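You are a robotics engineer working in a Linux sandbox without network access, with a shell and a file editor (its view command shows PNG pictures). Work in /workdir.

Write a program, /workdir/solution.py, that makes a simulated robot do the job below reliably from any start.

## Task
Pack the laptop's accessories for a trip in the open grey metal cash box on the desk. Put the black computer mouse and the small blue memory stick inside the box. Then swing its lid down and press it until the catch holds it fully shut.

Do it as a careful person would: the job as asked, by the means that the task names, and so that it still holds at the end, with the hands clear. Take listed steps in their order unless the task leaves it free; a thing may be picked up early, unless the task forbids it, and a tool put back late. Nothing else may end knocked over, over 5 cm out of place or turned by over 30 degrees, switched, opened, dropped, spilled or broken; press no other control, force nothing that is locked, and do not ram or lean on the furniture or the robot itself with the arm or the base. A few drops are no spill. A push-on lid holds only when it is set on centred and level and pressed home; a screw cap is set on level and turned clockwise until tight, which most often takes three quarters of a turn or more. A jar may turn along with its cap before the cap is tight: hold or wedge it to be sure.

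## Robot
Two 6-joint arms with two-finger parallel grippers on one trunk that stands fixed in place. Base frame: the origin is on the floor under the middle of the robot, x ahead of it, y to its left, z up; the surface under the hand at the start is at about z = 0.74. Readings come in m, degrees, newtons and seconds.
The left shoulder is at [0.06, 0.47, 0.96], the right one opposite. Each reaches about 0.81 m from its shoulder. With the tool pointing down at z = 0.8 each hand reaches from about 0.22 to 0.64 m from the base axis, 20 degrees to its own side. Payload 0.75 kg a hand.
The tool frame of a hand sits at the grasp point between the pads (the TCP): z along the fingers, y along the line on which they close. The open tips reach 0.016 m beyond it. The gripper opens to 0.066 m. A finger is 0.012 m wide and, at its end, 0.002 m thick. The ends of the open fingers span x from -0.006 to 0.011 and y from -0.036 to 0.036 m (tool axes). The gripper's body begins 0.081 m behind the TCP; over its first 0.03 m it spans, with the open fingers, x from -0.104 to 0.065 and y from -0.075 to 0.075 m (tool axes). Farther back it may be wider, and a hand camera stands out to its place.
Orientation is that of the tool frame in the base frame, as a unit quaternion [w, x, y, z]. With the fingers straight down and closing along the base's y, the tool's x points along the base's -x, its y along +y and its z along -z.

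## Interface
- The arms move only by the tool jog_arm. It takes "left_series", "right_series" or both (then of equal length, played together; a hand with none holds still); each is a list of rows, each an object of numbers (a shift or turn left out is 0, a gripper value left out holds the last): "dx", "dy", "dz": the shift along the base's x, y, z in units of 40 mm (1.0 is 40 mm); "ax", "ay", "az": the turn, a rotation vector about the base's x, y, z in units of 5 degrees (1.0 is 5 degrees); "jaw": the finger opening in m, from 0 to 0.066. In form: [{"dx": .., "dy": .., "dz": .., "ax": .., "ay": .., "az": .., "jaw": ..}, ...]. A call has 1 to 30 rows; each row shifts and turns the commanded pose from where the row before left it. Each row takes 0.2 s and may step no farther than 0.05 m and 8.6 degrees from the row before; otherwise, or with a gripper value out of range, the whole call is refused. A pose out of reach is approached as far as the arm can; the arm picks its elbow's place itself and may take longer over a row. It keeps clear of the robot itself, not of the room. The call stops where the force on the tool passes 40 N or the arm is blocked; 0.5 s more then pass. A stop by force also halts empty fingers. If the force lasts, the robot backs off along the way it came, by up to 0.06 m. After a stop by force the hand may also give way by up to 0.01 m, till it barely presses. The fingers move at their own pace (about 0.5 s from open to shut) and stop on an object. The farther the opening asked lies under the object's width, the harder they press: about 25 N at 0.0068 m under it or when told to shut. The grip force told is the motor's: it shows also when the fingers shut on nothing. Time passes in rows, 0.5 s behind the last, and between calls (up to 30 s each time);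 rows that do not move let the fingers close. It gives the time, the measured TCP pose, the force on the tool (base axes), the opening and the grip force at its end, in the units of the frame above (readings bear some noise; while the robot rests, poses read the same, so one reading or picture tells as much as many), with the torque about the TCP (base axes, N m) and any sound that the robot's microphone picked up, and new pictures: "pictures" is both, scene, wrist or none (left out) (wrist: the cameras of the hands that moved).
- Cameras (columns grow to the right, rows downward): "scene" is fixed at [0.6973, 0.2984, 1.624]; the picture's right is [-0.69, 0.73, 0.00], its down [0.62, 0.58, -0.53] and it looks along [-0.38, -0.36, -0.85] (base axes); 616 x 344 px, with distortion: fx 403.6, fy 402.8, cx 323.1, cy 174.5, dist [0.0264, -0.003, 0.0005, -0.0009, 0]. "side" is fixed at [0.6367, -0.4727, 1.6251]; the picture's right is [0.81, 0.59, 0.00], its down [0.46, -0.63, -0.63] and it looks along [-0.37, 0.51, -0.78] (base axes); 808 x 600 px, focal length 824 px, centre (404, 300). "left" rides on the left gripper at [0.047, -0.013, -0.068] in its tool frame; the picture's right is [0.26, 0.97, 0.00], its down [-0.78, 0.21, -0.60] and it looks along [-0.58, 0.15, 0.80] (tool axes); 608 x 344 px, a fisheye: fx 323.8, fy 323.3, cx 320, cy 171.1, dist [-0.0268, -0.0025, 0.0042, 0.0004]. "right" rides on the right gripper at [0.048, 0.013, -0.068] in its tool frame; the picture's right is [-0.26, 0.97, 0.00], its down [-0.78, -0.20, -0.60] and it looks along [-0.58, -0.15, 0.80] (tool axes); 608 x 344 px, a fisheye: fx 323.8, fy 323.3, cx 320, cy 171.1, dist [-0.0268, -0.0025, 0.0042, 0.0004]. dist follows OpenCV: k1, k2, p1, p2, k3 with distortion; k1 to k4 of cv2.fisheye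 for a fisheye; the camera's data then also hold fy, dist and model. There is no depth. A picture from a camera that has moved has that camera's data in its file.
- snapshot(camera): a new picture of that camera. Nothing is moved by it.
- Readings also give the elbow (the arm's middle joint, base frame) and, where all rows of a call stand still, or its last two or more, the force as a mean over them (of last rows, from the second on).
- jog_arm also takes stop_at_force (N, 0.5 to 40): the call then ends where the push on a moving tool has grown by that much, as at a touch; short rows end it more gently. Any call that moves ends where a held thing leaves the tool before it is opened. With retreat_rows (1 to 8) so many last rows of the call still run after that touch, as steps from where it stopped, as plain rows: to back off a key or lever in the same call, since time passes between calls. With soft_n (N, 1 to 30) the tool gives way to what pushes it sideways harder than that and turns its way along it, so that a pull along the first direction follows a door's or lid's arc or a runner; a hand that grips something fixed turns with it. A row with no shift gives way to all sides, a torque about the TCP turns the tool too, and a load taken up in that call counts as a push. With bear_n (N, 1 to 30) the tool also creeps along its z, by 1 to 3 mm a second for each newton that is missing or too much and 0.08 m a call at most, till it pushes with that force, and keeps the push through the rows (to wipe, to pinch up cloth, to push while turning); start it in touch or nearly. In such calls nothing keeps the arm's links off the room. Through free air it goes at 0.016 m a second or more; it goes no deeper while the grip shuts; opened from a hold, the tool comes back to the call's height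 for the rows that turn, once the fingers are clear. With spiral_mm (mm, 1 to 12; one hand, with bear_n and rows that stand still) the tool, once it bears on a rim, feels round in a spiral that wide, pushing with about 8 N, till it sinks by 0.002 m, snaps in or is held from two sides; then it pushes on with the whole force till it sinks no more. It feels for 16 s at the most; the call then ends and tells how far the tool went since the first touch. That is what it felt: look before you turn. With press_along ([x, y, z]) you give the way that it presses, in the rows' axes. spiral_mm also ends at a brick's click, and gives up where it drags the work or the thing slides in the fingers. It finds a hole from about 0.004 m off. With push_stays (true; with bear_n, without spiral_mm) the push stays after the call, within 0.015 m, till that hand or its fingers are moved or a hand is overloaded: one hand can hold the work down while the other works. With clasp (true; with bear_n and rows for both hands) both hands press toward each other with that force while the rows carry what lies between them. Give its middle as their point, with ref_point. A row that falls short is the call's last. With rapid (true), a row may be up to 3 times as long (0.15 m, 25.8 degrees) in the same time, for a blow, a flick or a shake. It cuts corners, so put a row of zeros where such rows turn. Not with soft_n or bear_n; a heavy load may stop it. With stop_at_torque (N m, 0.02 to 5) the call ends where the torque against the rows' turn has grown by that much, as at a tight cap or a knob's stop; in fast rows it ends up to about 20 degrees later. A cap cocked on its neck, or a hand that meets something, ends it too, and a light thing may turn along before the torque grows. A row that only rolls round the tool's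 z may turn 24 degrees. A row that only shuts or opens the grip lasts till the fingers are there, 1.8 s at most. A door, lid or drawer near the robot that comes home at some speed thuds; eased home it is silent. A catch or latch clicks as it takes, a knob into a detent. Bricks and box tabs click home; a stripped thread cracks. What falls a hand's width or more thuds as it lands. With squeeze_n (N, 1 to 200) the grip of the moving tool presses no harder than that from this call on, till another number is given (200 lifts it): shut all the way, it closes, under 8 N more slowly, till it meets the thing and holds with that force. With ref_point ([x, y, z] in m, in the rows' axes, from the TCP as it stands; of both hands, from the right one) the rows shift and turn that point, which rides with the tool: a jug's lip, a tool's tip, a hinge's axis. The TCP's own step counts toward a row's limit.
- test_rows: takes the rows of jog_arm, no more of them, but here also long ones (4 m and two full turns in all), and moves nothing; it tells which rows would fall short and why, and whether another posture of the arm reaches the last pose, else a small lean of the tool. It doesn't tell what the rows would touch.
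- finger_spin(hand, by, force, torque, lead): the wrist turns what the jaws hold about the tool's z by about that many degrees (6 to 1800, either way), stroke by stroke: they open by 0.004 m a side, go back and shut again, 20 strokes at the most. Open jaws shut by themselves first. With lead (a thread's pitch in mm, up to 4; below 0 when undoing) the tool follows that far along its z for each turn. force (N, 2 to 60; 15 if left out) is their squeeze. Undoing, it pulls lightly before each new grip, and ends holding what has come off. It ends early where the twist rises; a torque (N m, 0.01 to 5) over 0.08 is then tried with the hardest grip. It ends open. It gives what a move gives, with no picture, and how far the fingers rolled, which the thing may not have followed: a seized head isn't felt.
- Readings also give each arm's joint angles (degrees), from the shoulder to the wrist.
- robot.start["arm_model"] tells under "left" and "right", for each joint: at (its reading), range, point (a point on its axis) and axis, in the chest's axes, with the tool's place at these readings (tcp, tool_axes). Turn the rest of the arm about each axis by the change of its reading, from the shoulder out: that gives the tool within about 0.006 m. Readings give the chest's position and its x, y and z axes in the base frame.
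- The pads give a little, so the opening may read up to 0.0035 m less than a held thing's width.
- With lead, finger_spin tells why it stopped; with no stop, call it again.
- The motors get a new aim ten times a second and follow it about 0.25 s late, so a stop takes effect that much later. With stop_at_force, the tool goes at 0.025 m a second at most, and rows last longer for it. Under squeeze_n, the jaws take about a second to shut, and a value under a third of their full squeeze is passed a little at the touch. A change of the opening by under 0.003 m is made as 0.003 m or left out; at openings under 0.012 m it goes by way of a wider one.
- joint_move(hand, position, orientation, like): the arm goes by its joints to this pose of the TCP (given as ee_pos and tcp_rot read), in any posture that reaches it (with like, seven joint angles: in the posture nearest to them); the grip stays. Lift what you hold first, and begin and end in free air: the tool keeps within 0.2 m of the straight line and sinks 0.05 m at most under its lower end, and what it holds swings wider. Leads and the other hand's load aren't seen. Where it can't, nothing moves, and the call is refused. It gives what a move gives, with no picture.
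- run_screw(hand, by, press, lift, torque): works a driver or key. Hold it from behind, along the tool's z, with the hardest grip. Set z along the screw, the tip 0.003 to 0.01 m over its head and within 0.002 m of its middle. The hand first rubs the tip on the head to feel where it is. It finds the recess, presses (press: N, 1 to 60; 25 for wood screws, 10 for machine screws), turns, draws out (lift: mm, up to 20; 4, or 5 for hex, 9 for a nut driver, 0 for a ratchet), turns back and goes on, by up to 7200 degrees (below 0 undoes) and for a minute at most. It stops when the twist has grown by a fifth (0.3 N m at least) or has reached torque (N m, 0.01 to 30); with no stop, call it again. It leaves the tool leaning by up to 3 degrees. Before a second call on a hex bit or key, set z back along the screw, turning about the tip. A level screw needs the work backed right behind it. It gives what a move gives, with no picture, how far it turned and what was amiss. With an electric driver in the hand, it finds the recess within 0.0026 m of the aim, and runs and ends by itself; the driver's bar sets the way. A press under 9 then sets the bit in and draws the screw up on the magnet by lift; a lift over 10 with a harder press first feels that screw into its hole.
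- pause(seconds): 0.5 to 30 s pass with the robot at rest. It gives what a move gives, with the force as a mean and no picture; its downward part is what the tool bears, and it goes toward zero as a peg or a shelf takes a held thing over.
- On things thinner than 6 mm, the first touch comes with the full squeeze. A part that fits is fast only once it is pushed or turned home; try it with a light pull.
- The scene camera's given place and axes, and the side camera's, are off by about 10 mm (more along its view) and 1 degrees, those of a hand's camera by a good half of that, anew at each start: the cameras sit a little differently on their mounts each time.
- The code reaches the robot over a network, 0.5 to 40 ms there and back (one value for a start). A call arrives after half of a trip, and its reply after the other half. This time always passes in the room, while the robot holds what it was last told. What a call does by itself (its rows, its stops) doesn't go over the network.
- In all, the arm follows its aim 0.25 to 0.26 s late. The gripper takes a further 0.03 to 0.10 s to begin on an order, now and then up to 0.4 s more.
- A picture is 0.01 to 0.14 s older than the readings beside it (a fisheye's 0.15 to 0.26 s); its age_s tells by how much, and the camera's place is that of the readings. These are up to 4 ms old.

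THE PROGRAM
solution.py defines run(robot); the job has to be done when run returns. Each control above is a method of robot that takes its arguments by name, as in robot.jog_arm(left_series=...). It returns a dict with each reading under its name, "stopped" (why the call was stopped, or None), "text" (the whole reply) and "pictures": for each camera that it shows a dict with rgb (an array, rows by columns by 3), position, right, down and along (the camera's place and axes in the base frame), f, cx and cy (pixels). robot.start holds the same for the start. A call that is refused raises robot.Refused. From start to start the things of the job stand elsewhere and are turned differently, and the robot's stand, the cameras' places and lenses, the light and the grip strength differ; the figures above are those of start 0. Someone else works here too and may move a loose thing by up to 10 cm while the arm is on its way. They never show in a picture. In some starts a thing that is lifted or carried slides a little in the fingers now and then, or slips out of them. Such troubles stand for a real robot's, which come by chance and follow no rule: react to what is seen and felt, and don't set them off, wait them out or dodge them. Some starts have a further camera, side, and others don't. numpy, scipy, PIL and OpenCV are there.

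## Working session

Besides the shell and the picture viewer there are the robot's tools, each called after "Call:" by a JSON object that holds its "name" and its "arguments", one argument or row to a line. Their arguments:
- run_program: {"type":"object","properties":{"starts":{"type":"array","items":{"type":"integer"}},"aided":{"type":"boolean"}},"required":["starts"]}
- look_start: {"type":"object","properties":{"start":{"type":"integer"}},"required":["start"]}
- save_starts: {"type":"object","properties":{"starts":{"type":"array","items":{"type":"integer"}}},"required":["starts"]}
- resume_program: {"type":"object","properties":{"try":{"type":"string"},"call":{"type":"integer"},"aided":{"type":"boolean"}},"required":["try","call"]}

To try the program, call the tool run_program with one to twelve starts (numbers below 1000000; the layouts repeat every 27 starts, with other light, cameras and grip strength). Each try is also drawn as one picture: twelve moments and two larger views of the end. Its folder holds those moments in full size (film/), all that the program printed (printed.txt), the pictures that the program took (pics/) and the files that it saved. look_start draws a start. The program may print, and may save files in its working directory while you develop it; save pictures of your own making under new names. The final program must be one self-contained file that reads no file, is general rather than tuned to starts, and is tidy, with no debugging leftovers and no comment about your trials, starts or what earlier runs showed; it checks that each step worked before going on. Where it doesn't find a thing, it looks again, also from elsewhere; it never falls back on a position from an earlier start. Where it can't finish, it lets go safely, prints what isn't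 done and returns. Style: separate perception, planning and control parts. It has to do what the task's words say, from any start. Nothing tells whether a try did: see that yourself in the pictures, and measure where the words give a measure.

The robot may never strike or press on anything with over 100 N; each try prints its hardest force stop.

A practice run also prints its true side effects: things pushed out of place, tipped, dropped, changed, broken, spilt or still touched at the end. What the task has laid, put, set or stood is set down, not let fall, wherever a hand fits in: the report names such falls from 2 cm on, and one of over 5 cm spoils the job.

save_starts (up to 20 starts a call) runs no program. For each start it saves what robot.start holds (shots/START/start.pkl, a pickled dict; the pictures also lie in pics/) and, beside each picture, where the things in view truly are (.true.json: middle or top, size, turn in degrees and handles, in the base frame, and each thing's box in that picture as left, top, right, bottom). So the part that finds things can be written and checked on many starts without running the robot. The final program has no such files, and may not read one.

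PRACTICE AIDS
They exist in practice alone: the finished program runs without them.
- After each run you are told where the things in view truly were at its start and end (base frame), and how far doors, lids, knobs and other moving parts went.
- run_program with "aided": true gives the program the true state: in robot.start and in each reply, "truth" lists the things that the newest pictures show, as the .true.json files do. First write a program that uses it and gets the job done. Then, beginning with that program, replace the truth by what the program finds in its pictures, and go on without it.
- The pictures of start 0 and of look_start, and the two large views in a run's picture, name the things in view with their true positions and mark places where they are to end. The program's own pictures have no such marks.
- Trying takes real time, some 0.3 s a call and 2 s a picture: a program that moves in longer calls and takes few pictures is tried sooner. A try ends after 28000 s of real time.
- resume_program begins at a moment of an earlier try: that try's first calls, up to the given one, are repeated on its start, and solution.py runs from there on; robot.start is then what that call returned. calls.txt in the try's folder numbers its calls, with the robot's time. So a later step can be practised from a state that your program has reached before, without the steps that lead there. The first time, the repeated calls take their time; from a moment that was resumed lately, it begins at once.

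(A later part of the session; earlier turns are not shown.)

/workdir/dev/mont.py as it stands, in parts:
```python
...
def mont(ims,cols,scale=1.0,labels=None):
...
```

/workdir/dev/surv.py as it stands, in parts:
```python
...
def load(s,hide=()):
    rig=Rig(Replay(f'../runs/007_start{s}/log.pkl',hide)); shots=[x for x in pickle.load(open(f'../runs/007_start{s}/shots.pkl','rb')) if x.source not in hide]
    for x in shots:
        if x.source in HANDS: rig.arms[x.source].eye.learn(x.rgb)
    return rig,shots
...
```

```bash
cd /workdir && cat dev/parts/60_job.py; cat dev/devrun.py dev/harness.py dev/replay.py dev/build.py
```

```text
# =============================================================================
# The job
# =============================================================================

class Job:
    """Looks the desk over, packs both things and shuts the lid, checking each step."""
    # Places that a hand looks at to see the whole desk.
    SURVEY = (("left", (0.42, -0.1)), ("left", (0.3, 0.12)), ("left", (0.58, 0.08)), ("left", (0.5, 0.33)),
              ("right", (0.42, -0.22)), ("right", (0.58, -0.1)), ("right", (0.35, -0.05)))

    def __init__(self, robot):
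        self.rig, self.desk = Rig(robot), Desk()
        self.models = {name: arm.model for name, arm in self.rig.arms.items()}
        self.viewpoints = []
        self.load = None  # the arm, the thing and the grasp, while a thing is held

    # --- moving about --------------------------------------------------------

    def room(self, arm):
        """The arm's room with what it holds and with the other arm in it."""
        _, thing, grasp = self.load if self.load and self.load[0] is arm else (None, None, None)
        spheres = loaded_spheres(thing, grasp.lean) if thing else hand_spheres(arm.opening)
        other = self.rig.other(arm)
        blocks = [self.desk.obstacles(without=thing)]
        if not self.is_parked(other):
            centres, radii = arm_spheres(other.model, other.joints, hand_spheres(other.opening))
            blocks.append(Blocks(centres, np.tile(np.eye(3), (len(radii), 1, 1)), 0 * centres, radii + 0.01))
        return Room(arm.model, spheres, Blocks.joined(blocks))

    @staticmethod
    def is_parked(arm):
        return np.abs(arm.joints - parked(arm.model)).max() < 8 * DEG

    def travel(self, arm, joints):
        loaded = bool(self.load) and self.load[0] is arm
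        path = plan_path(self.room(arm), arm.joints, joints, loaded)
        if path is None:
            raise Trouble(f"no clear way for the {arm.name} arm")
        arm.follow(path, pace=0.7 if loaded else 1.0)

    def park(self, arm):
        if not self.is_parked(arm):
            self.travel(arm, parked(arm.model))

    def take_turn(self, hand):
        """The arm of that name, with the other one out of its way."""
        arm = self.rig.arms[hand]
        self.park(self.rig.other(arm))
        return arm

    def open_hand(self, arm, opening):
        if abs(arm.opening - opening) > 0.004:
            arm.grip(opening)

    # --- looking -------------------------------------------------------------

    def look_at(self, hand, place, distance=0.43, afresh=False):
        """A shot of a place on the desk by a hand camera, as a list; empty if the hand can't get to see it."""
        arm = self.take_turn(hand)
        self.open_hand(arm, FULL_OPEN)
        target = np.r_[place[:2], DESK_Z + 0.02]
        joints = plan_look(self.room(arm), arm.eye, arm.joints, target, distance, self.viewpoints if afresh else ())
        if joints is None:
            return []
        self.travel(arm, joints)
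        self.viewpoints.append(arm.eye.camera(arm.pose).position)
        shot = self.rig.shot(hand)
        arm.eye.learn(shot.rgb)
        return [shot]

    def look_around(self, afresh):
        shots = [shot for hand, place in self.SURVEY for shot in self.look_at(hand, place, afresh=afresh)]
        self.park(self.rig.arms["right"])
        return shots + self.rig.fixed_shots()

    def views(self, shots, known=None):
        return [self.rig.view(shot, known) for shot in shots]

    def nearer_hand(self, place):
        return min(HANDS, key=lambda hand: np.linalg.norm(self.models[hand].shoulder[:2] - place[:2]))

    def survey(self):
        """Finds the box, gauges the cameras on it and finds everything else."""
        desk, shots = self.desk, []
        for arm in self.rig.arms.values():
            arm.eye.learn(self.rig.robot.start["pictures"][arm.name]["rgb"])
        for afresh in (False, True):
            shots += self.look_around(afresh)
            if desk.box is None:
                self.gauge_on_box(shots)
            if desk.box is None:
                continue
            for shape in BYSTANDERS:
                if shape not in desk.bystanders:
                    known = Blocks.joined([OPEN_BOX.bulk.at(desk.box)] + desk.standing())
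                    spot = find_bystander(shape, self.views(shots, known), DESK_ZONE, known)
                    if spot is not None:
                        desk.bystanders[shape] = spot
            if len(desk.bystanders) == len(BYSTANDERS):
                break
        if desk.box is None:
            raise Trouble("the cash box was not found")
        desk.explored = True
        views = self.views(shots)
        for thing in (MOUSE, STICK):
            self.note(thing, find_thing(thing, views, desk.hiding(), DESK_ZONE))
        DBG("survey", desk.box.round(3), {k.name: v.round(3) for k, v in (desk.bystanders | desk.things).items()},
            [(a.eye.support, (a.model.tilt / DEG).round(1)) for a in self.rig.arms.values()])

    def gauge_on_box(self, shots):
        views = self.views(shots)
        spot = find_box(OPEN_BOX, views, DESK_ZONE)
        found = None if spot is None else fit_box(OPEN_BOX, views, spot)
        if found:
            self.rig.correct(*found)
            self.desk.box = found[1].spot

    def note(self, thing, state):
        """Takes down where a thing lies; returns whether there was anything to take down."""
        if state is None:
            return False
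        inside = self.desk.depth_in_box(state) > 0
        self.desk.things[thing] = np.r_[state[:3], BOX_FLOOR if inside else 0.0]
        if not inside:
            self.desk.stood_on.append(state[:2])
        return True

    def search(self, thing, ruled_out):
        """Looks for a thing that is not where it was expected: from afar, near its last place, then all over."""
        last = self.desk.things.pop(thing, None)
        looks = [(self.nearer_hand(place), place) for place in (last, self.desk.box) if place is not None]
        shots = []
        for hand, place in looks + 2 * list(self.SURVEY):
            shots += self.look_at(hand, place, afresh=len(shots) > len(self.SURVEY))
            if len(shots) == 1:
                shots += self.rig.fixed_shots()
            if self.note(thing, find_thing(thing, self.views(shots), self.desk.hiding(), DESK_ZONE, ruled_out)):
                return
        raise Trouble(f"the {thing.name} was not found")

    def look_closely(self, arm, thing, expected):
        """The thing's state as the hand's camera sees it from near by, or None."""
        view, hiding = self.rig.view(self.rig.shot(arm.name)), self.desk.hiding()
        expected = np.r_[expected[:3], self.desk.things[thing][3]]
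        sighting = fit_thing(thing, view, hiding, expected, 0.4 * thing.half[1])
        if sighting.support < 0.7:
            state = find_thing(thing, [view], hiding, zone_around(expected, 0.14))
            if state is None:
                return sighting.state if sighting.support > 0.55 else None
            state[2:] = expected[2] + wrap(state[2] - expected[2], np.pi), expected[3]
            sighting = fit_thing(thing, view, hiding, state, 0.2 * thing.half[1])
        DBG("  close %s support %.2f" % (((sighting.state - expected) * [1e3, 1e3, 1 / DEG, 1e3]).round(1), sighting.support))
        return sighting.state

    def box_has_moved(self, shots):
        """Checks the box's spot on these shots, and follows it if it is no longer there."""
        desk, views = self.desk, self.views(shots)
        found = fit_box(desk.box_shape, views, desk.box)
        if not found or found[1].supports.max() < 0.5:
            spot = find_box(desk.box_shape, views, zone_around(desk.box, 0.14))
            other = None if spot is None else fit_box(desk.box_shape, views, spot)
            if other and other[1].supports.max() > max(0.45, found[1].supports.max() + 0.1 if found else 0):
                found = other
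        DBG("  box check", found and (((found[1].spot - desk.box) * [1e3, 1e3, 1 / DEG]).round(1), found[1].supports.round(2)))
        if not found or found[1].supports.max() < 0.45:
            return False
        spot = found[1].spot
        if np.abs(placed(OPEN_BOX.footprint, spot) - placed(OPEN_BOX.footprint, desk.box)).max() < 0.012:
            return False
        for thing, state in desk.things.items():
            if desk.is_packed(thing):
                state[:3] = *placed(unplaced(np.r_[state[:2], DESK_Z], desk.box)[None], spot)[0, :2], \
                    state[2] + spot[2] - desk.box[2]
        desk.box = spot
        return True

    # --- packing -------------------------------------------------------------

    def choose_grasp(self, planner, failed):
        """The best grasp out of which there is a clear way to the thing's destination."""
        thing, state = planner.thing, self.desk.things[planner.thing]
        for grasp in planner.grasps(state, failed)[:12]:
            model = self.models[grasp.hand]
            ends = [holding_pose(thing, grasp.lean, end)
                    for end in (np.r_[state[:2], grasp.yaw, state[3]], planner.destination(grasp))]
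            ends = [model.joints(end.shifted(LIFT * upward(end))) for end in ends]
            if plan_path(Room(model, loaded_spheres(thing, grasp.lean), planner.obstacles), *ends, True) is not None:
                return grasp
        raise Trouble(f"the {thing.name} lies where no hand can take it")

    def pick_up(self, thing, grasp, ruled_out):
        """Homes in on the thing by the hand's camera, grips and lifts it; False if it lies elsewhere by now."""
        arm, planned = self.take_turn(grasp.hand), self.desk.things[thing]
        state = np.r_[planned[:2], grasp.yaw, planned[3]]
        goal = holding_pose(thing, grasp.lean, state)
        self.open_hand(arm, thing.opening)
        self.travel(arm, arm.model.joints(goal.shifted(-APPROACH * goal.R[:, 2])))
        for back in (APPROACH, 0.05, 0.036):
            arm.settle(goal.shifted(-back * goal.R[:, 2]), tolerance=0.004)
            state = self.look_closely(arm, thing, state)
            if state is None:
                ruled_out.append(planned)
                self.withdraw(arm)
                self.search(thing, ruled_out)
                return False
            if np.linalg.norm(state[:2] - planned[:2]) > 0.02 or abs(wrap(state[2] - grasp.yaw)) > 12 * DEG:
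                self.note(thing, state)
                return False
            goal = holding_pose(thing, grasp.lean, state)
        self.note(thing, state)
        way, up = goal.R[:, 2], upward(goal)
        arm.settle(goal.shifted(-back * way), tolerance=0.0015)
        short, _ = arm.feel_for(goal.shifted(-thing.grip_height * way), way)
        DBG("  touch short %.1f" % (short * 1e3))
        if short > 0.009:
            raise Trouble(f"the fingers did not get down beside the {thing.name}")
        arm.back_off(way, thing.grip_height + 0.001)
        arm.grip(0.0)
        DBG("  grip", arm.opening)
        if not arm.holds(thing):
            raise Trouble(f"the fingers missed the {thing.name}")
        self.load = arm, thing, grasp
        arm.shift(LIFT * up)
        if not arm.holds(thing):
            raise Trouble(f"the {thing.name} slipped out")
        return True

    def set_down(self, state):
        """Carries the held thing over the state, lowers it until it rests and lets go; False if the box has moved."""
        arm, thing, grasp = self.load
        goal = holding_pose(thing, grasp.lean, state)
        up = upward(goal)
        self.travel(arm, arm.model.joints(goal.shifted(LIFT * up)))
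        if self.box_has_moved(self.rig.fixed_shots() + [self.rig.shot(arm.name)] * (thing is STICK)):
            return False
        arm.settle(goal.shifted(LIFT * up), tolerance=0.003)
        short, _ = arm.feel_for(goal, -up)
        DBG("  rests short %.1f" % (short * 1e3), arm.opening)
        if short > 0.02:
            arm.back_off(-up, LIFT - short)
            raise Trouble(f"the {thing.name} met something on its way down")
        arm.back_off(-up, 0.0)
        arm.grip(min(thing.opening, 2 * thing.half[1] + 0.012))
        self.load = None
        self.note(thing, state)
        arm.shift(LIFT * up)
        return True

    def deliver(self, planner, shunned):
        """Puts the held thing at its best destination, trying others if that fails."""
        arm, thing, grasp = self.load
        for _ in range(4):
            state = planner.destination(grasp)
            if state is None:
                break
            DBG(" to", state.round(3), "in box" if self.desk.depth_in_box(state) > 0 else "relay")
            try:
                if self.set_down(state):
                    return
            except Trouble as trouble:
                if not (self.load and arm.holds(thing)):
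                    raise
                print(f"Trying another place: {trouble}.")
                shunned.append(state)
            planner = MovePlanner(self.models, self.desk, thing, shunned)
        raise Trouble(f"no place was found for the {thing.name}")

    def withdraw(self, arm):
        """Takes a hand that is low over the desk up and away from whatever it is at."""
        low = DESK_Z + 0.1 - arm.pose.p[2]
        if low > 0:
            arm.shift(low * upward(arm.pose))

    def free_hands(self):
        """After a trouble: sets down what is still held, opens the fingers and lifts them clear."""
        if self.load:
            (arm, thing, grasp), held = self.load, self.load[0].holds(self.load[1])
            if held:
                self.set_down(np.r_[self.desk.things[thing][:2], grasp.yaw, self.desk.things[thing][3]])
            else:
                self.desk.things[thing][:2] = arm.pose.p[:2]
            self.load = None
        for arm in self.rig.arms.values():
            if arm.pose.p[2] < DESK_Z + 0.06:
                self.open_hand(arm, max(arm.opening + 0.012, STICK.opening) if arm.opening < 0.05 else FULL_OPEN)
            self.withdraw(arm)

    def pack(self, thing):
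        """Moves the thing, once or more often, until it is seen to lie in the box."""
        failed, shunned, ruled_out, lost = [], [], [], thing not in self.desk.things
        for _ in range(10):
            grasp = None
            if lost:
                self.search(thing, ruled_out)
            if self.desk.is_packed(thing):
                return
            try:
                planner = MovePlanner(self.models, self.desk, thing, shunned)
                grasp, lost = self.choose_grasp(planner, failed), False
                DBG(thing.name, self.desk.things[thing].round(3), grasp.hand, (LEANS[grasp.lean] / DEG).round(), round(grasp.yaw / DEG))
                if self.pick_up(thing, grasp, ruled_out):
                    self.deliver(planner, shunned)
                    arm = self.rig.arms[grasp.hand]
                    lost = not self.note(thing, self.look_closely(arm, thing, self.desk.things[thing]))
            except Trouble as trouble:
                print(f"Trying again: {trouble}.")
                failed += [grasp] if grasp else []
                self.free_hands()
                lost = True
        if lost or not self.desk.is_packed(thing):
            raise Trouble(f"the {thing.name} could not be put into the box")

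    def check_contents(self):
        """Looks into the box, and returns the things that are not seen in it."""
        shots = self.look_at(self.nearer_hand(self.desk.box), self.desk.box, distance=0.33)
        self.box_has_moved(shots + self.rig.fixed_shots())
        missing = []
        for thing in (MOUSE, STICK):
            if not self.note(thing, find_thing(thing, self.views(shots), self.desk.hiding(),
                                               zone_around(self.desk.box, 0.15))):
                self.search(thing, [])
            if not self.desk.is_packed(thing):
                missing.append(thing)
        return missing

    # --- the lid -------------------------------------------------------------

    def reach_for_stroke(self, plan):
        """Plans a stroke and takes a shut hand to its first pose, anew if the box has moved meanwhile."""
        for _ in range(3):
            stroke = plan(self.models, self.desk)
            if stroke is None:
                break
            arm, poses = self.take_turn(stroke[0]), stroke[1]
            DBG(plan.__name__, arm.name, poses[0].p.round(3), poses[0].R[:, 2].round(2))
            self.open_hand(arm, 0.0)
            self.travel(arm, arm.model.joints(poses[0]))
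            if not self.box_has_moved(self.rig.fixed_shots()):
                arm.settle(poses[0], tolerance=0.004)
                return arm, poses
        raise Trouble("no hand can reach the lid")

    def lid_is_down(self, hand):
        views = self.views(self.look_at(hand, self.desk.box, distance=0.4) + self.rig.fixed_shots())
        fits = [fit_box(shape, views, self.desk.box) for shape in (SHUT_BOX, OPEN_BOX)]
        shut, still_open = (np.sum((found[1].supports - 0.3).clip(0) ** 2) if found else 0 for found in fits)
        DBG("  lid", [found and found[1].supports.round(2) for found in fits])
        return shut > max(still_open, 0.02)

    def swing_lid(self):
        arm, poses = self.reach_for_stroke(plan_swing)
        arm.follow(np.array([arm.model.joints(pose) for pose in poses]), pace=0.4)
        arm.rest(1.0)
        DBG("  swung", arm.clicks, (arm.error(poses[-1])[0] * 1e3).round())
        return arm

    def press_lid(self, depth):
        """Presses the lid with a push that grows with the depth; returns how high over shut it then was."""
        arm, (_, top, _) = self.reach_for_stroke(plan_press)
        _, free = arm.feel_for(top, -UP)
        arm.shift(-(depth + free - arm.trail(-UP)) * UP, step=0.004)
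        arm.rest(0.6)
        height = arm.pose.p[2] - top.p[2]
        DBG("  pressed", arm.clicks, round(height * 1e3, 1), arm.force)
        arm.back_off(-UP, 0.05)
        return height

    def clicks(self):
        return sum(arm.clicks for arm in self.rig.arms.values())

    def shut_lid(self):
        """Swings the lid down and presses it until the catch is heard or felt to hold."""
        earlier = self.clicks()
        for _ in range(3):
            try:
                arm = self.swing_lid()
                if self.clicks() > earlier or self.lid_is_down(arm.name):
                    break
            except Trouble as trouble:
                print(f"Trying again: {trouble}.")
        else:
            raise Trouble("the lid did not come down")
        self.desk.box_shape, self.desk.things = SHUT_BOX, {}
        for depth in (0.02, 0.027, 0.032):
            try:
                self.press_lid(depth)
            except Trouble as trouble:
                print(f"Trying again: {trouble}.")
                self.free_hands()
                continue
            if self.clicks() > earlier and self.lid_is_down(self.nearer_hand(self.desk.box)):
                return
        raise Trouble("the catch was not heard to hold the lid")

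    def clear_away(self):
        self.free_hands()
        for arm in self.rig.arms.values():
            self.park(arm)


def run(robot):
    job = Job(robot)
    undone = ["the mouse is not in the box", "the memory stick is not in the box", "the lid is not shut"]
    try:
        job.survey()
        for thing in (MOUSE, STICK):
            job.pack(thing)
            undone.pop(0)
        for thing in job.check_contents():
            job.pack(thing)
        job.shut_lid()
        print("Done: the mouse and the memory stick are in the box and its lid is shut.")
    except Trouble as trouble:
        print(f"Not done, since {trouble}: {'; '.join(undone)}.")
    try:
        job.clear_away()
    except Trouble as trouble:
        print(f"The hands could not be taken clear: {trouble}.")
import sys
sys.path.insert(0,'/workdir/dev')
import sol,time
from harness import Logged
HIDE=()
def run(robot):
    robot=Logged(robot,HIDE); f=open('dbg.txt','w')
    def dbg(*a): print('[%d]'%(len(robot.log)-1),*a,file=f,flush=True)
    sol.DBG=dbg
    def pr(*a): dbg('PRINT',*a); print(*a)
    sol.print=pr
    try: sol.run(robot)
    finally: robot.save()
import pickle
class Logged:
    """Records all replies (dev only)."""
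    def __init__(s,robot,hide=()):
        s._r=robot; s.Refused=robot.Refused; s.start=dict(robot.start)
        s.start['pictures']={k:v for k,v in robot.start['pictures'].items() if k not in hide}
        s.log=[('start',{},s.start)]
    def __getattr__(s,n):
        def call(**kw):
            r=getattr(s._r,n)(**kw); s.log.append((n,kw,r)); return r
        return call
    def save(s): pickle.dump(s.log,open('log.pkl','wb'))
class End(BaseException): pass
class Replay:
    class Refused(Exception): pass
    def __init__(s,path,hide=()):
        s.log=pickle.load(open(path,'rb')); s.start=dict(s.log[0][2]); s.i=0
        s.start['pictures']={k:v for k,v in s.start['pictures'].items() if k not in hide}
    def __getattr__(s,n):
        def call(**kw):
            s.i+=1
            if s.i>=len(s.log): raise End()
            m,k,r=s.log[s.i]
            if m!=n or k.get('camera')!=kw.get('camera'): raise End(f'diverged at {s.i}')
            return r
        return call
import sys,sol
from harness import *
r=Replay(sys.argv[1]+'/log.pkl')
sol.DBG=lambda *a: print('[%d]'%r.i,*a)
try: sol.run(r)
except End as e: print('end',e)
import glob,sys,shutil
src=''.join(open(f).read() for f in sorted(glob.glob('/workdir/dev/parts/*.py')))
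open('/workdir/dev/sol.py','w').write(src)
if len(sys.argv)>1: open('/workdir/solution.py','w').write(src)
```

```bash
cd /workdir && ls runs/008_start3 runs/008_start3/film; cat runs/008_start3/calls.txt | tail -5; df -h /workdir; du -sh runs; cat dev/mont.py
```

```text
runs/008_start3:
calls.txt
dbg.txt
film
film.png
log.pkl
pics
printed.txt
solution.py

runs/008_start3/film:
00_0s.png
01_18s.png
02_40s.png
03_73s.png
04_91s.png
05_107s.png
06_134s.png
07_158s.png
08_181s.png
09_194s.png
10_221s.png
11_248s.png
169 238.3 s snapshot
170 238.3 s snapshot
171 238.3 s snapshot
172 246.0 s jog_arm
173 247.9 s jog_arm
Filesystem      Size  Used Avail Use% Mounted on
/dev/vda        252G  2.3G   79G   3% /
520M	runs
import sys,cv2,numpy as np
def mont(ims,cols,scale=1.0,labels=None):
    ims=[cv2.resize(i,None,fx=scale,fy=scale,interpolation=cv2.INTER_AREA if scale<1 else cv2.INTER_CUBIC) for i in ims]
    h=max(i.shape[0] for i in ims); w=max(i.shape[1] for i in ims)
    rows=(len(ims)+cols-1)//cols
    out=np.zeros((rows*h,cols*w,3),np.uint8)
    for k,i in enumerate(ims):
        r,c=divmod(k,cols); out[r*h:r*h+i.shape[0],c*w:c*w+i.shape[1]]=i
        if labels: cv2.putText(out,str(labels[k]),(c*w+4,r*h+16),0,0.55,(0,255,255),2)
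    return out
if __name__=='__main__':
    out,cols,scale=sys.argv[1],int(sys.argv[2]),float(sys.argv[3])
    fs=sys.argv[4:]
    cv2.imwrite(out,mont([cv2.imread(f) for f in fs],cols,scale,[f.replace('shots/','').replace('pics/','')[-22:] for f in fs]))
```

Call:
{"name": "run_program", "arguments": {
  "starts": [54,59,64,76,78,55]
}}

```text
start 54: the program ran to its end; ended at 296 s after 199 calls; force stops 3, the hardest at 54 N; side effects: none; picture: runs/009_start54/film.png
truly, at the start (base frame, m): computer mouse middle [0.542, 0.091, 0.757], turned 85.0 degrees; cash box top [0.389, -0.156, 0.744], turned -18.0 degrees; memory stick middle [0.235, 0.067, 0.744], turned 132.0 degrees; cash box lid middle [0.43, -0.032, 0.874], turned to 105.0 degrees (shut 0.0, open 105.0); cash box middle [0.389, -0.156, 0.766], turned -18.0 degrees; laptop enter key middle [0.457, 0.242, 0.757], slid to -0.0 (shut 0.0, open 0.001); laptop period key middle [0.434, 0.288, 0.757], slid to -0.0 (shut 0.0, open 0.001); laptop delete key middle [0.502, 0.238, 0.757], slid to -0.0 (shut 0.0, open 0.001); laptop semicolon key middle [0.457, 0.277, 0.757], slid to -0.0 (shut 0.0, open 0.001); desk window right lock lever middle [0.806, -0.314, 1.232], turned to -0.0 degrees (shut 0.0, open 140.0); laptop power button middle [0.532, 0.22, 0.757], slid to -0.0 (shut 0.0, open 0.001); desk window left lock lever middle [0.806, -0.246, 1.232], turned to -0.0 degrees (shut 0.0, open 140.0); laptop p key middle [0.479, 0.277, 0.757], slid to -0.0 (shut 0.0, open 0.001); laptop comma key middle [0.434, 0.311, 0.757], slid to -0.0 (shut 0.0, open 0.001); laptop l key middle [0.457, 0.299, 0.757], slid to -0.0 (shut 0.0, open 0.001)
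truly, at the end (base frame, m): computer mouse middle [0.341, -0.166, 0.761], turned 148.0 degrees; cash box top [0.389, -0.156, 0.744], turned -18.0 degrees; memory stick middle [0.435, -0.167, 0.748], turned 14.0 degrees; cash box lid middle [0.389, -0.158, 0.816], turned to -0.0 degrees (shut 0.0, open 105.0); tied cable hank middle [0.486, -0.726, 0.778], turned -29.0 degrees; tied cable hank middle [0.42, -0.835, 0.763], turned -30.0 degrees; tied cable hank middle [0.484, -0.722, 0.758], turned -34.0 degrees
truly, parts that move: cash box lid turns from 0 (shut) to 105 (open) degrees: 105 at the start, -0 to 105 on the way, -0 at the end; laptop enter key slides from 0 (shut) to 1 (open) mm: -0 at the start, -0 to -0 on the way, -0 at the end; laptop period key slides from 0 (shut) to 1 (open) mm: -0 at the start, -0 to -0 on the way, -0 at the end; laptop delete key slides from 0 (shut) to 1 (open) mm: -0 at the start, -0 to -0 on the way, -0 at the end; laptop semicolon key slides from 0 (shut) to 1 (open) mm: -0 at the start, -0 to -0 on the way, -0 at the end; desk window right lock lever turns from 0 (shut) to 140 (open) degrees: -0 at the start, -0 to -0 on the way, -0 at the end; laptop power button slides from 0 (shut) to 1 (open) mm: -0 at the start, -0 to -0 on the way, -0 at the end; desk window left lock lever turns from 0 (shut) to 140 (open) degrees: -0 at the start, -0 to -0 on the way, -0 at the end
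Trying again: the right arm was stopped: stopped in row 4 (right hand): the force on the tool passed its limit at 51 N (the readings are from after the stop); the commanded pose is now the measured one.
Trying again: the right arm was stopped: stopped in row 4 (right hand): the force on the tool passed its limit at 54 N (the readings are from after the stop); the commanded pose is now the measured one.
Trying again: the right arm was stopped: stopped in row 5 (right hand): the force on the tool passed its limit at 52 N (the readings are from after the stop); the commanded pose is now the measured one.
Not done, since the catch was not heard to hold the lid: the lid is not shut.

start 59: the program ran to its end; ended at 461 s after 359 calls; force stops 3, the hardest at 52 N; side effects: none; picture: runs/009_start59/film.png
truly, at the start (base frame, m): computer mouse middle [0.525, 0.114, 0.757], turned -78.0 degrees; cash box top [0.361, -0.122, 0.744], turned -55.0 degrees; memory stick middle [0.248, 0.178, 0.744], turned 128.0 degrees; cash box lid middle [0.468, -0.047, 0.874], turned to 105.0 degrees (shut 0.0, open 105.0); cash box middle [0.361, -0.122, 0.766], turned -55.0 degrees; laptop enter key middle [0.457, 0.242, 0.757], slid to -0.0 (shut 0.0, open 0.001); laptop period key middle [0.434, 0.288, 0.757], slid to -0.0 (shut 0.0, open 0.001); laptop semicolon key middle [0.457, 0.277, 0.757], slid to -0.0 (shut 0.0, open 0.001); laptop comma key middle [0.434, 0.311, 0.757], slid to -0.0 (shut 0.0, open 0.001); laptop delete key middle [0.502, 0.238, 0.757], slid to -0.0 (shut 0.0, open 0.001); laptop l key middle [0.457, 0.299, 0.757], slid to -0.0 (shut 0.0, open 0.001); laptop p key middle [0.479, 0.277, 0.757], slid to -0.0 (shut 0.0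, open 0.001); laptop m key middle [0.434, 0.333, 0.757], slid to -0.0 (shut 0.0, open 0.001); laptop power button middle [0.532, 0.22, 0.757], slid to -0.0 (shut 0.0, open 0.001); laptop o key middle [0.479, 0.299, 0.757], slid to -0.0 (shut 0.0, open 0.001); laptop k key middle [0.457, 0.322, 0.757], slid to -0.0 (shut 0.0, open 0.001)
truly, at the end (base frame, m): computer mouse middle [0.354, -0.074, 0.761], turned -35.0 degrees; memory stick middle [0.402, -0.17, 0.748], turned 160.0 degrees; cash box lid middle [0.36, -0.123, 0.816], turned to -0.0 degrees (shut 0.0, open 105.0); document envelope middle [0.544, 0.771, 0.962], turned -89.0 degrees; stuffed envelope middle [0.555, 0.776, 0.967], turned -93.0 degrees; agenda middle [0.552, 0.767, 0.947], turned -89.0 degrees; magazine middle [0.554, 0.772, 0.955], turned -89.0 degrees; report middle [0.553, 0.773, 0.937], turned -88.0 degrees; document envelope middle [0.541, 0.774, 0.895], turned -91.0 degrees; stuffed envelope middle [0.544, 0.785, 0.901], turned -87.0 degrees; report middle [0.554, 0.784, 0.885], turned -88.0 degrees; time book middle [0.553, 0.773, 0.875], turned -88.0 degrees; laptop shift key middle [0.434, 0.495, 0.757], slid to -0.0 (shut 0.0, open 0.001); tied cable hank middle [0.486, -0.726, 0.778], turned -29.0 degrees; laptop z key middle [0.434, 0.468, 0.757], slid to -0.0 (shut 0.0, open 0.001); tied cable hank middle [0.42, -0.835, 0.763], turned -30.0 degrees
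truly, parts that move: cash box lid turns from 0 (shut) to 105 (open) degrees: 105 at the start, -0 to 105 on the way, -0 at the end; laptop enter key slides from 0 (shut) to 1 (open) mm: -0 at the start, -0 to -0 on the way, -0 at the end; laptop period key slides from 0 (shut) to 1 (open) mm: -0 at the start, -0 to -0 on the way, -0 at the end; laptop semicolon key slides from 0 (shut) to 1 (open) mm: -0 at the start, -0 to -0 on the way, -0 at the end; laptop comma key slides from 0 (shut) to 1 (open) mm: -0 at the start, -0 to -0 on the way, -0 at the end; laptop delete key slides from 0 (shut) to 1 (open) mm: -0 at the start, -0 to -0 on the way, -0 at the end; laptop l key slides from 0 (shut) to 1 (open) mm: -0 at the start, -0 to -0 on the way, -0 at the end; laptop p key slides from 0 (shut) to 1 (open) mm: -0 at the start, -0 to -0 on the way, -0 at the end
Trying again: the left arm was stopped: stopped in row 4 (left hand): the held thing left the tool; the commanded pose is now the measured one.
Trying again: the left arm was stopped: stopped in row 4 (left hand): the held thing left the tool; the commanded pose is now the measured one.
Trying again: the left arm was stopped: stopped in row 7 (left hand): the held thing left the tool; the commanded pose is now the measured one.
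Trying again: the right arm was stopped: stopped in row 3 (right hand): the force on the tool passed its limit at 52 N (the readings are from after the stop); the commanded pose is now the measured one.
Trying again: the right arm was stopped: stopped in row 4 (right hand): the force on the tool passed its limit at 44 N (the readings are from after the stop); the commanded pose is now the measured one.
Trying again: the right arm was stopped: stopped in row 4 (right hand): the force on the tool passed its limit at 50 N (the readings are from after the stop); the commanded pose is now the measured one.
Not done, since the catch was not heard to hold the lid: the lid is not shut.

start 64: the program ran to its end; ended at 321 s after 245 calls; force stops 3, the hardest at 51 N; side effects: none; picture: runs/009_start64/film.png
truly, at the start (base frame, m): computer mouse middle [0.426, 0.046, 0.757], turned 153.0 degrees; cash box top [0.371, -0.166, 0.744], turned -40.0 degrees; memory stick middle [0.321, 0.054, 0.744], turned -39.0 degrees; cash box lid middle [0.455, -0.066, 0.874], turned to 105.0 degrees (shut 0.0, open 105.0); laptop enter key middle [0.407, 0.192, 0.757], slid to -0.0 (shut 0.0, open 0.001); laptop period key middle [0.384, 0.238, 0.757], slid to -0.0 (shut 0.0, open 0.001); laptop semicolon key middle [0.407, 0.227, 0.757], slid to -0.0 (shut 0.0, open 0.001); laptop delete key middle [0.452, 0.188, 0.757], slid to -0.0 (shut 0.0, open 0.001); laptop p key middle [0.429, 0.227, 0.757], slid to -0.0 (shut 0.0, open 0.001); laptop comma key middle [0.384, 0.261, 0.757], slid to -0.0 (shut 0.0, open 0.001); laptop l key middle [0.407, 0.249, 0.757], slid to -0.0 (shut 0.0, open 0.001); laptop power button middle [0.482, 0.17, 0.757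], slid to -0.0 (shut 0.0, open 0.001); laptop zero key middle [0.452, 0.227, 0.757], slid to -0.0 (shut 0.0, open 0.001); laptop o key middle [0.429, 0.249, 0.757], slid to -0.0 (shut 0.0, open 0.001); laptop m key middle [0.384, 0.283, 0.757], slid to -0.0 (shut 0.0, open 0.001); laptop k key middle [0.407, 0.272, 0.757], slid to -0.0 (shut 0.0, open 0.001)
truly, at the end (base frame, m): computer mouse middle [0.34, -0.144, 0.761], turned -38.0 degrees; cash box top [0.371, -0.166, 0.744], turned -40.0 degrees; memory stick middle [0.412, -0.225, 0.748], turned -83.0 degrees; cash box lid middle [0.37, -0.167, 0.816], turned to -0.0 degrees (shut 0.0, open 105.0); tied cable hank middle [0.436, -0.776, 0.778], turned -29.0 degrees; tied cable hank middle [0.434, -0.772, 0.758], turned -34.0 degrees; tied cable hank middle [0.37, -0.885, 0.763], turned -30.0 degrees; wipe pack middle [0.433, -0.774, 0.73], turned -35.0 degrees
truly, parts that move: cash box lid turns from 0 (shut) to 105 (open) degrees: 105 at the start, -0 to 105 on the way, -0 at the end; laptop enter key slides from 0 (shut) to 1 (open) mm: -0 at the start, -0 to -0 on the way, -0 at the end; laptop period key slides from 0 (shut) to 1 (open) mm: -0 at the start, -0 to -0 on the way, -0 at the end; laptop semicolon key slides from 0 (shut) to 1 (open) mm: -0 at the start, -0 to -0 on the way, -0 at the end; laptop delete key slides from 0 (shut) to 1 (open) mm: -0 at the start, -0 to -0 on the way, -0 at the end; laptop p key slides from 0 (shut) to 1 (open) mm: -0 at the start, -0 to -0 on the way, -0 at the end; laptop comma key slides from 0 (shut) to 1 (open) mm: -0 at the start, -0 to -0 on the way, -0 at the end; laptop l key slides from 0 (shut) to 1 (open) mm: -0 at the start, -0 to -0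 on the way, -0 at the end
Trying again: the right arm was stopped: stopped in row 4 (right hand): the force on the tool passed its limit at 50 N (the readings are from after the stop); the commanded pose is now the measured one.
Trying again: the right arm was stopped: stopped in row 4 (right hand): the force on the tool passed its limit at 48 N (the readings are from after the stop); the commanded pose is now the measured one.
Trying again: the right arm was stopped: stopped in row 4 (right hand): the force on the tool passed its limit at 51 N (the readings are from after the stop); the commanded pose is now the measured one.
Not done, since the catch was not heard to hold the lid: the lid is not shut.

start 76: the program ran to its end; ended at 326 s after 245 calls; force stops 3, the hardest at 52 N; side effects: none; picture: runs/009_start76/film.png
truly, at the start (base frame, m): computer mouse middle [0.559, 0.126, 0.757], turned 158.0 degrees; cash box top [0.321, -0.072, 0.744], turned 4.0 degrees; memory stick middle [0.403, 0.128, 0.744], turned 114.0 degrees; cash box lid middle [0.312, 0.057, 0.874], turned to 105.0 degrees (shut 0.0, open 105.0); cash box middle [0.321, -0.072, 0.766], turned 4.0 degrees; laptop enter key middle [0.457, 0.242, 0.757], slid to -0.0 (shut 0.0, open 0.001); laptop period key middle [0.435, 0.288, 0.757], slid to -0.0 (shut 0.0, open 0.001); laptop semicolon key middle [0.457, 0.277, 0.757], slid to -0.0 (shut 0.0, open 0.001); laptop delete key middle [0.502, 0.238, 0.757], slid to -0.0 (shut 0.0, open 0.001); laptop comma key middle [0.435, 0.311, 0.757], slid to -0.0 (shut 0.0, open 0.001)
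truly, at the end (base frame, m): computer mouse middle [0.276, -0.084, 0.761], turned -145.0 degrees; cash box top [0.321, -0.073, 0.744], turned 4.0 degrees; memory stick middle [0.384, -0.078, 0.748], turned 88.0 degrees; cash box lid middle [0.321, -0.075, 0.816], turned to -0.0 degrees (shut 0.0, open 105.0); document envelope middle [0.544, 0.771, 0.962], turned -89.0 degrees; agenda middle [0.552, 0.767, 0.947], turned -89.0 degrees; report middle [0.553, 0.773, 0.937], turned -88.0 degrees; document envelope middle [0.541, 0.774, 0.895], turned -91.0 degrees; tied cable hank middle [0.486, -0.726, 0.778], turned -29.0 degrees; time book middle [0.553, 0.773, 0.875], turned -88.0 degrees; tied cable hank middle [0.42, -0.835, 0.763], turned -30.0 degrees; laptop shift key middle [0.435, 0.495, 0.757], slid to -0.0 (shut 0.0, open 0.001); tied cable hank middle [0.484, -0.722, 0.758], turned -34.0 degrees
truly, parts that move: cash box lid turns from 0 (shut) to 105 (open) degrees: 105 at the start, -0 to 105 on the way, -0 at the end; laptop enter key slides from 0 (shut) to 1 (open) mm: -0 at the start, -0 to -0 on the way, -0 at the end; laptop period key slides from 0 (shut) to 1 (open) mm: -0 at the start, -0 to -0 on the way, -0 at the end; laptop semicolon key slides from 0 (shut) to 1 (open) mm: -0 at the start, -0 to -0 on the way, -0 at the end; laptop delete key slides from 0 (shut) to 1 (open) mm: -0 at the start, -0 to -0 on the way, -0 at the end; laptop comma key slides from 0 (shut) to 1 (open) mm: -0 at the start, -0 to -0 on the way, -0 at the end; laptop l key slides from 0 (shut) to 1 (open) mm: -0 at the start, -0 to -0 on the way, -0 at the end; laptop power button slides from 0 (shut) to 1 (open) mm: -0 at the start, -0 to -0 on the way, -0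 at the end
Trying again: the right arm was stopped: stopped in row 3 (right hand): the force on the tool passed its limit at 47 N (the readings are from after the stop); the commanded pose is now the measured one.
Trying again: the right arm was stopped: stopped in row 5 (right hand): the force on the tool passed its limit at 50 N (the readings are from after the stop); the commanded pose is now the measured one.
Trying again: the right arm was stopped: stopped in row 5 (right hand): the force on the tool passed its limit at 52 N (the readings are from after the stop); the commanded pose is now the measured one.
Not done, since the catch was not heard to hold the lid: the lid is not shut.

start 78: the program ran to its end; ended at 270 s after 211 calls; force stops 3, the hardest at 56 N; side effects: none; picture: runs/009_start78/film.png
truly, at the start (base frame, m): computer mouse middle [0.428, 0.034, 0.757], turned -8.0 degrees; cash box top [0.422, -0.198, 0.744], turned -73.0 degrees; memory stick middle [0.259, 0.083, 0.744], turned 60.0 degrees; cash box lid middle [0.546, -0.16, 0.874], turned to 105.0 degrees (shut 0.0, open 105.0); cash box middle [0.422, -0.198, 0.766], turned -73.0 degrees; laptop enter key middle [0.507, 0.192, 0.757], slid to -0.0 (shut 0.0, open 0.001); laptop period key middle [0.484, 0.238, 0.757], slid to -0.0 (shut 0.0, open 0.001); laptop semicolon key middle [0.507, 0.227, 0.757], slid to -0.0 (shut 0.0, open 0.001); laptop comma key middle [0.484, 0.261, 0.757], slid to -0.0 (shut 0.0, open 0.001); laptop delete key middle [0.552, 0.188, 0.757], slid to -0.0 (shut 0.0, open 0.001); laptop l key middle [0.507, 0.249, 0.757], slid to -0.0 (shut 0.0, open 0.001); laptop p key middle [0.529, 0.227, 0.757], slid to -0.0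 (shut 0.0, open 0.001); laptop m key middle [0.484, 0.283, 0.757], slid to -0.0 (shut 0.0, open 0.001)
truly, at the end (base frame, m): computer mouse middle [0.436, -0.246, 0.761], turned -21.0 degrees; cash box top [0.422, -0.198, 0.744], turned -73.0 degrees; memory stick middle [0.391, -0.15, 0.748], turned 62.0 degrees; cash box lid middle [0.42, -0.198, 0.816], turned to -0.0 degrees (shut 0.0, open 105.0); document envelope middle [0.594, 0.721, 0.962], turned -89.0 degrees; stuffed envelope middle [0.605, 0.726, 0.967], turned -93.0 degrees; magazine middle [0.604, 0.722, 0.955], turned -89.0 degrees; agenda middle [0.602, 0.717, 0.947], turned -89.0 degrees; report middle [0.603, 0.723, 0.937], turned -88.0 degrees; document envelope middle [0.591, 0.724, 0.895], turned -91.0 degrees; stuffed envelope middle [0.594, 0.735, 0.901], turned -87.0 degrees
truly, parts that move: cash box lid turns from 0 (shut) to 105 (open) degrees: 105 at the start, -0 to 105 on the way, -0 at the end; laptop enter key slides from 0 (shut) to 1 (open) mm: -0 at the start, -0 to -0 on the way, -0 at the end; laptop period key slides from 0 (shut) to 1 (open) mm: -0 at the start, -0 to -0 on the way, -0 at the end; laptop semicolon key slides from 0 (shut) to 1 (open) mm: -0 at the start, -0 to -0 on the way, -0 at the end; laptop comma key slides from 0 (shut) to 1 (open) mm: -0 at the start, -0 to -0 on the way, -0 at the end; laptop delete key slides from 0 (shut) to 1 (open) mm: -0 at the start, -0 to -0 on the way, -0 at the end; laptop l key slides from 0 (shut) to 1 (open) mm: -0 at the start, -0 to -0 on the way, -0 at the end; laptop p key slides from 0 (shut) to 1 (open) mm: -0 at the start, -0 to -0 on the way, -0 at the end
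Trying again: the right arm was stopped: stopped in row 3 (right hand): the force on the tool passed its limit at 51 N (the readings are from after the stop); the commanded pose is now the measured one.
Trying again: the right arm was stopped: stopped in row 4 (right hand): the force on the tool passed its limit at 56 N (the readings are from after the stop); the commanded pose is now the measured one.
Trying again: the right arm was stopped: stopped in row 4 (right hand): the force on the tool passed its limit at 52 N (the readings are from after the stop); the commanded pose is now the measured one.
Not done, since the catch was not heard to hold the lid: the lid is not shut.

start 55: the program ran to its end; ended at 254 s after 169 calls; force stops 0; side effects: none; picture: runs/009_start55/film.png
truly, at the start (base frame, m): computer mouse middle [0.537, 0.156, 0.757], turned -107.0 degrees; cash box top [0.454, -0.048, 0.744], turned -159.0 degrees; memory stick middle [0.352, 0.152, 0.744], turned 113.0 degrees; cash box lid middle [0.501, -0.169, 0.874], turned to 105.0 degrees (shut 0.0, open 105.0); cash box middle [0.454, -0.048, 0.766], turned -159.0 degrees
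truly, at the end (base frame, m): computer mouse middle [0.41, -0.071, 0.761], turned -80.0 degrees; cash box top [0.454, -0.048, 0.744], turned -159.0 degrees; memory stick middle [0.498, -0.037, 0.748], turned 111.0 degrees; cash box lid middle [0.453, -0.046, 0.816], turned to -0.0 degrees (shut 0.0, open 105.0)
truly, parts that move: cash box lid turns from 0 (shut) to 105 (open) degrees: 105 at the start, -0 to 105 on the way, -0 at the end; laptop enter key slides from 0 (shut) to 1 (open) mm: -0 at the start, -0 to -0 on the way, -0 at the end; laptop period key slides from 0 (shut) to 1 (open) mm: -0 at the start, -0 to -0 on the way, -0 at the end; laptop semicolon key slides from 0 (shut) to 1 (open) mm: -0 at the start, -0 to -0 on the way, -0 at the end; laptop delete key slides from 0 (shut) to 1 (open) mm: -0 at the start, -0 to -0 on the way, -0 at the end; laptop power button slides from 0 (shut) to 1 (open) mm: -0 at the start, -0 to -0 on the way, -0 at the end; laptop p key slides from 0 (shut) to 1 (open) mm: -0 at the start, -0 to -0 on the way, -0 at the end; laptop comma key slides from 0 (shut) to 1 (open) mm: -0 at the start, -0 to -0 on the way, -0 at the end
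Done: the mouse and the memory stick are in the box and its lid is shut.
```

```bash
cd /workdir && grep -v "feel left\|back left" runs/009_start54/dbg.txt | cut -c1-220; awk '/plan_press/{c++} c==1' runs/009_start54/dbg.txt | cut -c1-150; echo; grep -v "feel left\|back left" runs/009_start59/dbg.txt | cut -c1-180
```

```text
[19] survey [ 0.387 -0.152  5.966] {'laptop': array([0.432, 0.365, 4.715]), 'mug': array([0.679, 0.137, 0.007]), 'phone stand': array([ 0.648, -0.023,  4.712]), 'computer mouse': array([0.539, 0.097, 1.498, 0.   ]), 'mem
[19] computer mouse [0.539 0.097 1.498 0.   ] left [-8. -9.] 266
[23]   close [ 2.6 -8.   2.4 -7. ] support 1.00
[30] computer mouse [0.458 0.127 1.546 0.   ] left [32. -9.] 89
[34]   close [ -6.8 -10.6  -3.   -9.2] support 1.00
[37]   close [-0.3  0.1  0.3 -8.5] support 1.00
[39]   close [ 0.1  0.2  0.3 -9.1] support 1.00
[47]   touch short -1.5
[53]   grip 0.058
[54]  to [ 3.360e-01 -1.630e-01  8.846e+00  4.000e-03] in box
[60]   box check (array([ 0.6, -0.3, -0. ]), array([0.73, 0.64]))
[75]   rests short -0.4 0.058
[79]   close [ 4.8 -4.2  0.3 -0.9] support 0.98
[79] memory stick [0.232 0.076 2.305 0.   ] right [-8.  0.] 132
[85]   close [-2.7 -5.6 -0.4 -4.9] support 1.00
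[88]   close [ 0.5  1.  -0.4 -4.1] support 1.00
[90]   close [ 0.8 -0.5 -0.3 -3.4] support 1.00
[101]   touch short 5.3
[109]   grip 0.0168
[110]  to [ 4.430e-01 -1.730e-01  6.489e+00  4.000e-03] in box
[115]   box check (array([ 0.7, -2. , -0. ]), array([0.79, 0.63, 0.44]))
[128]   rests short 0.7 0.0168
[132]   close [-0.6  2.1  0.2 -0.8] support 1.00
[137]   box check (array([ 0.2, -1.2,  0. ]), array([0.62, 0.79, 0.66]))
[142] plan_swing left [0.363 0.069 0.948] [-0.   -0.41 -0.91]
[147]   box check (array([ 0.2, -0.6,  0. ]), array([0.68, 0.66]))
[151]   swung 1 [ 2. -3. -3.]
[153] plan_press right [ 0.37  -0.207  0.881] [ 0.  0. -1.]
[158]   box check (array([-1.5, -0.8, -0.1]), array([0.71, 0.64]))
[167] PRINT Trying again: the right arm was stopped: stopped in row 4 (right hand): the force on the tool passed its limit at 51 N (the readings are from after the stop); the commanded pose is now the measured one.
[167] plan_press right [ 0.37  -0.207  0.881] [ 0.  0. -1.]
[170]   box check (array([-2. , -1.1, -0.1]), array([0.69, 0.65]))
[181] PRINT Trying again: the right arm was stopped: stopped in row 4 (right hand): the force on the tool passed its limit at 54 N (the readings are from after the stop); the commanded pose is now the measured one.
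[181] plan_press right [ 0.37  -0.207  0.881] [ 0.  0. -1.]
[184]   box check (array([-1.6, -0.8, -0. ]), array([0.7 , 0.63]))
[195] PRINT Trying again: the right arm was stopped: stopped in row 5 (right hand): the force on the tool passed its limit at 52 N (the readings are from after the stop); the commanded pose is now the measured one.
[196] PRINT Not done, since the catch was not heard to hold the lid: the lid is not shut.
[153] plan_press right [ 0.37  -0.207  0.881] [ 0.  0. -1.]
[158]   box check (array([-1.5, -0.8, -0.1]), array([0.71, 0.64]))
[160]    feel left 50.9 step 9.0 moved 8.2 trail 10.3 side [-0. -0.  0.] F [2.5, 0.9, 5.6]
[161]    feel left 42.7 step 9.0 moved 9.1 trail 10.2 side [ 0.5 -0.6  0. ] F [2.8, 1.0, 5.9]
[162]    feel left 33.6 step 9.0 moved 8.7 trail 10.5 side [ 0.4 -0.6  0. ] F [3.0, 0.6, 6.2]
[163]    feel left 24.9 step 9.0 moved 9.6 trail 9.9 side [ 0.3 -0.2  0. ] F [2.5, 2.4, 6.4]
[164]    feel left 15.3 step 8.3 moved 6.8 trail 11.4 side [ 0.1 -0.4  0. ] F [3.3, 2.6, 13.8]
[165]    feel left 8.5 step 3.0 moved 0.0 trail 14.4 side [-0.  -0.4  0. ] F [2.3, 2.9, 19.3]
[166]    feel left 8.5 step 3.0 moved 0.0 trail 17.4 side [-0.1 -0.3  0. ] F [1.3, 1.7, 23.7]
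[167] PRINT Trying again: the right arm was stopped: stopped in row 4 (right hand): the force on the tool passed its limit at 51 N (the readings are f

[19] survey [ 0.363 -0.12   5.317] {'laptop': array([0.436, 0.362, 4.707]), 'mug': array([0.683, 0.137, 0.003]), 'phone stand': array([ 0.651, -0.028,  4.693]), 'computer mouse': a
[19] computer mouse [0.526 0.112 1.779 0.   ] left [-16.  -9.] 282
[23]   close [ 0.9 -6.7  1.4 -8.2] support 0.83
[43]   touch short -0.6
[51]   grip 0.0544
[52] PRINT Trying again: the left arm was stopped: stopped in row 4 (left hand): the held thing left the tool; the commanded pose is now the measured one.
[58] computer mouse [0.526 0.111 1.872 0.   ] left [-16.  -9.] 287
[61]   close [ -2.   -8.3   2.  -11.3] support 0.81
[69] computer mouse [0.484 0.082 1.868 0.   ] left [16. -9.] 107
[76]   close [-2.2 -5.3 -0.4 -9.6] support 0.83
[79]   close [ -3.1  -0.1   0.3 -11.3] support 0.94
[81]   close [ -1.1   0.9   0.4 -15. ] support 0.89
[93]   touch short 3.9
[100]   grip 0.0528
[101] PRINT Trying again: the left arm was stopped: stopped in row 4 (left hand): the held thing left the tool; the commanded pose is now the measured one.
[108] computer mouse [0.478 0.072 1.841 0.   ] left [-24.   9.] 285
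[112]   close [ -4.  -10.9  -2.1 -13.3] support 0.81
[131]   touch short -0.4
[138]   grip 0.0568
[139] PRINT Trying again: the left arm was stopped: stopped in row 7 (left hand): the held thing left the tool; the commanded pose is now the measured one.
[145] computer mouse [0.468 0.075 1.85  0.   ] left [32.  0.] 106
[149]   close [ -9.2 -15.4  -1.3 -14.9] support 0.92
[152]   close [  2.5  -2.1   0.2 -12.6] support 0.92
[154]   close [ -0.7   0.4  -0.1 -13.2] support 0.92
[161]   touch short 2.6
[166]   grip 0.0588
[167]  to [ 3.45e-01 -7.80e-02  8.72e+00  4.00e-03] in box
[173]   box check (array([-0.1,  1.4,  0. ]), array([0.77, 0.7 ]))
[187]   rests short -0.9 0.0588
[196]   close [ 5.  -4.   3.6 -5.7] support 1.00
[196] memory stick [0.246 0.185 2.224 0.   ] left [16.  0.] 307
[201]   close [ 3.  -2.6 -1.9 -4.7] support 1.00
[204]   close [-0.9  0.9 -0.7 -5. ] support 1.00
[206]   close [ 0.8 -1.1  0.  -3.5] support 1.00
[214]   touch short 2.5
[216]   grip 0.0172
[217]  to [0.295 0.105 1.047 0.   ] relay
[222]   box check (array([-0.1, -0.3,  0. ]), array([0.78, 0.69]))
[239]   rests short 1.6 0.017
[243]   close [-2.1  6.5 -0.6 -3.4] support 0.73
[243] memory stick [0.293 0.112 1.037 0.   ] right [-16.   0.] 59
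[250]   close [ 6.9  2.7  0.6 -1. ] support 1.00
[253]   close [-0.5 -1.4 -0.3  0.3] support 1.00
[255]   close [-0.7 -0.4 -0.2 -0.2] support 1.00
[263]   touch short 0.9
[270]   grip 0.0172
[271]  to [ 3.950e-01 -1.710e-01  5.841e+00  4.000e-03] in box
[275]   box check (array([-1.5,  1.6, -0.2]), array([0.68, 0.73, 0.4 ]))
[291]   rests short 1.8 0.0172
[295]   close [-0.9 -0.9  1.  -0.1] support 0.75
[300]   box check (array([-0.3, -1. , -0. ]), array([0.62, 0.77, 0.72]))
[302] plan_swing left [0.508 0.025 0.947] [-0.   -0.59 -0.81]
[307]   box check (array([-0.4,  0.2,  0.1]), array([0.76, 0.57]))
[312]   swung 1 [-4.  0.  7.]
[314] plan_press right [ 0.315 -0.152  0.881] [ 0.  0. -1.]
[319]   box check (array([-3.6,  2.8,  0.3]), array([0.62, 0.74]))
[329] PRINT Trying again: the right arm was stopped: stopped in row 3 (right hand): the force on the tool passed its limit at 52 N (the readings are from after the stop); the comma
[329] plan_press right [ 0.315 -0.152  0.881] [ 0.  0. -1.]
[332]   box check (array([-3.7,  2.4,  0.3]), array([0.62, 0.76]))
[343] PRINT Trying again: the right arm was stopped: stopped in row 4 (right hand): the force on the tool passed its limit at 44 N (the readings are from after the stop); the comma
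[343] plan_press right [ 0.315 -0.152  0.881] [ 0.  0. -1.]
[346]   box check (array([-3.8,  2.5,  0.4]), array([0.61, 0.74]))
[357] PRINT Trying again: the right arm was stopped: stopped in row 4 (right hand): the force on the tool passed its limit at 50 N (the readings are from after the stop); the comma
[357] PRINT Not done, since the catch was not heard to hold the lid: the lid is not shut.
```

```bash
cd /workdir && cat > dev/showlog.py <<'EOF'
import sys,pickle,cv2,numpy as np
sys.path.insert(0,'/workdir/dev')
from mont import mont
log=pickle.load(open(sys.argv[1]+'/log.pkl','rb'))
a,b=int(sys.argv[2]),int(sys.argv[3])
srcs=sys.argv[4].split(',') if len(sys.argv)>4 else ('left','right')
ims=[];lab=[]
for i,(n,k,r) in enumerate(log):
    if a<=i<=b and n=='snapshot' and k['camera'] in srcs:
        ims.append(r['pictures'][k['camera']]['rgb'][...,::-1].copy()); lab.append(f"{i} {k['camera']}")
cv2.imwrite('/workdir/pics/log.png',mont(ims,3,float(sys.argv[5]) if len(sys.argv)>5 else 0.75,lab)); print(lab)
EOF
python dev/showlog.py runs/009_start59 20 160
python - <<'EOF'
import pickle,glob
for d in sorted(glob.glob('/workdir/runs/009*')):
    log=pickle.load(open(d+'/log.pkl','rb'))
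    print(d,[(i,r.get('heard')) for i,(n,k,r) in enumerate(log) if r.get('heard')])
EOF
```

```text
['23 left', '26 left', '29 left', '56 left', '61 left', '64 left', '67 left', '76 left', '79 left', '81 left', '106 left', '112 left', '115 left', '117 left', '143 left', '149 left', '152 left', '154 left']
/workdir/runs/009_start54 [(150, 'click')]
/workdir/runs/009_start55 [(140, 'click')]
/workdir/runs/009_start59 [(311, 'click')]
/workdir/runs/009_start64 [(190, 'click')]
/workdir/runs/009_start76 [(191, 'click')]
/workdir/runs/009_start78 [(161, 'click')]
```

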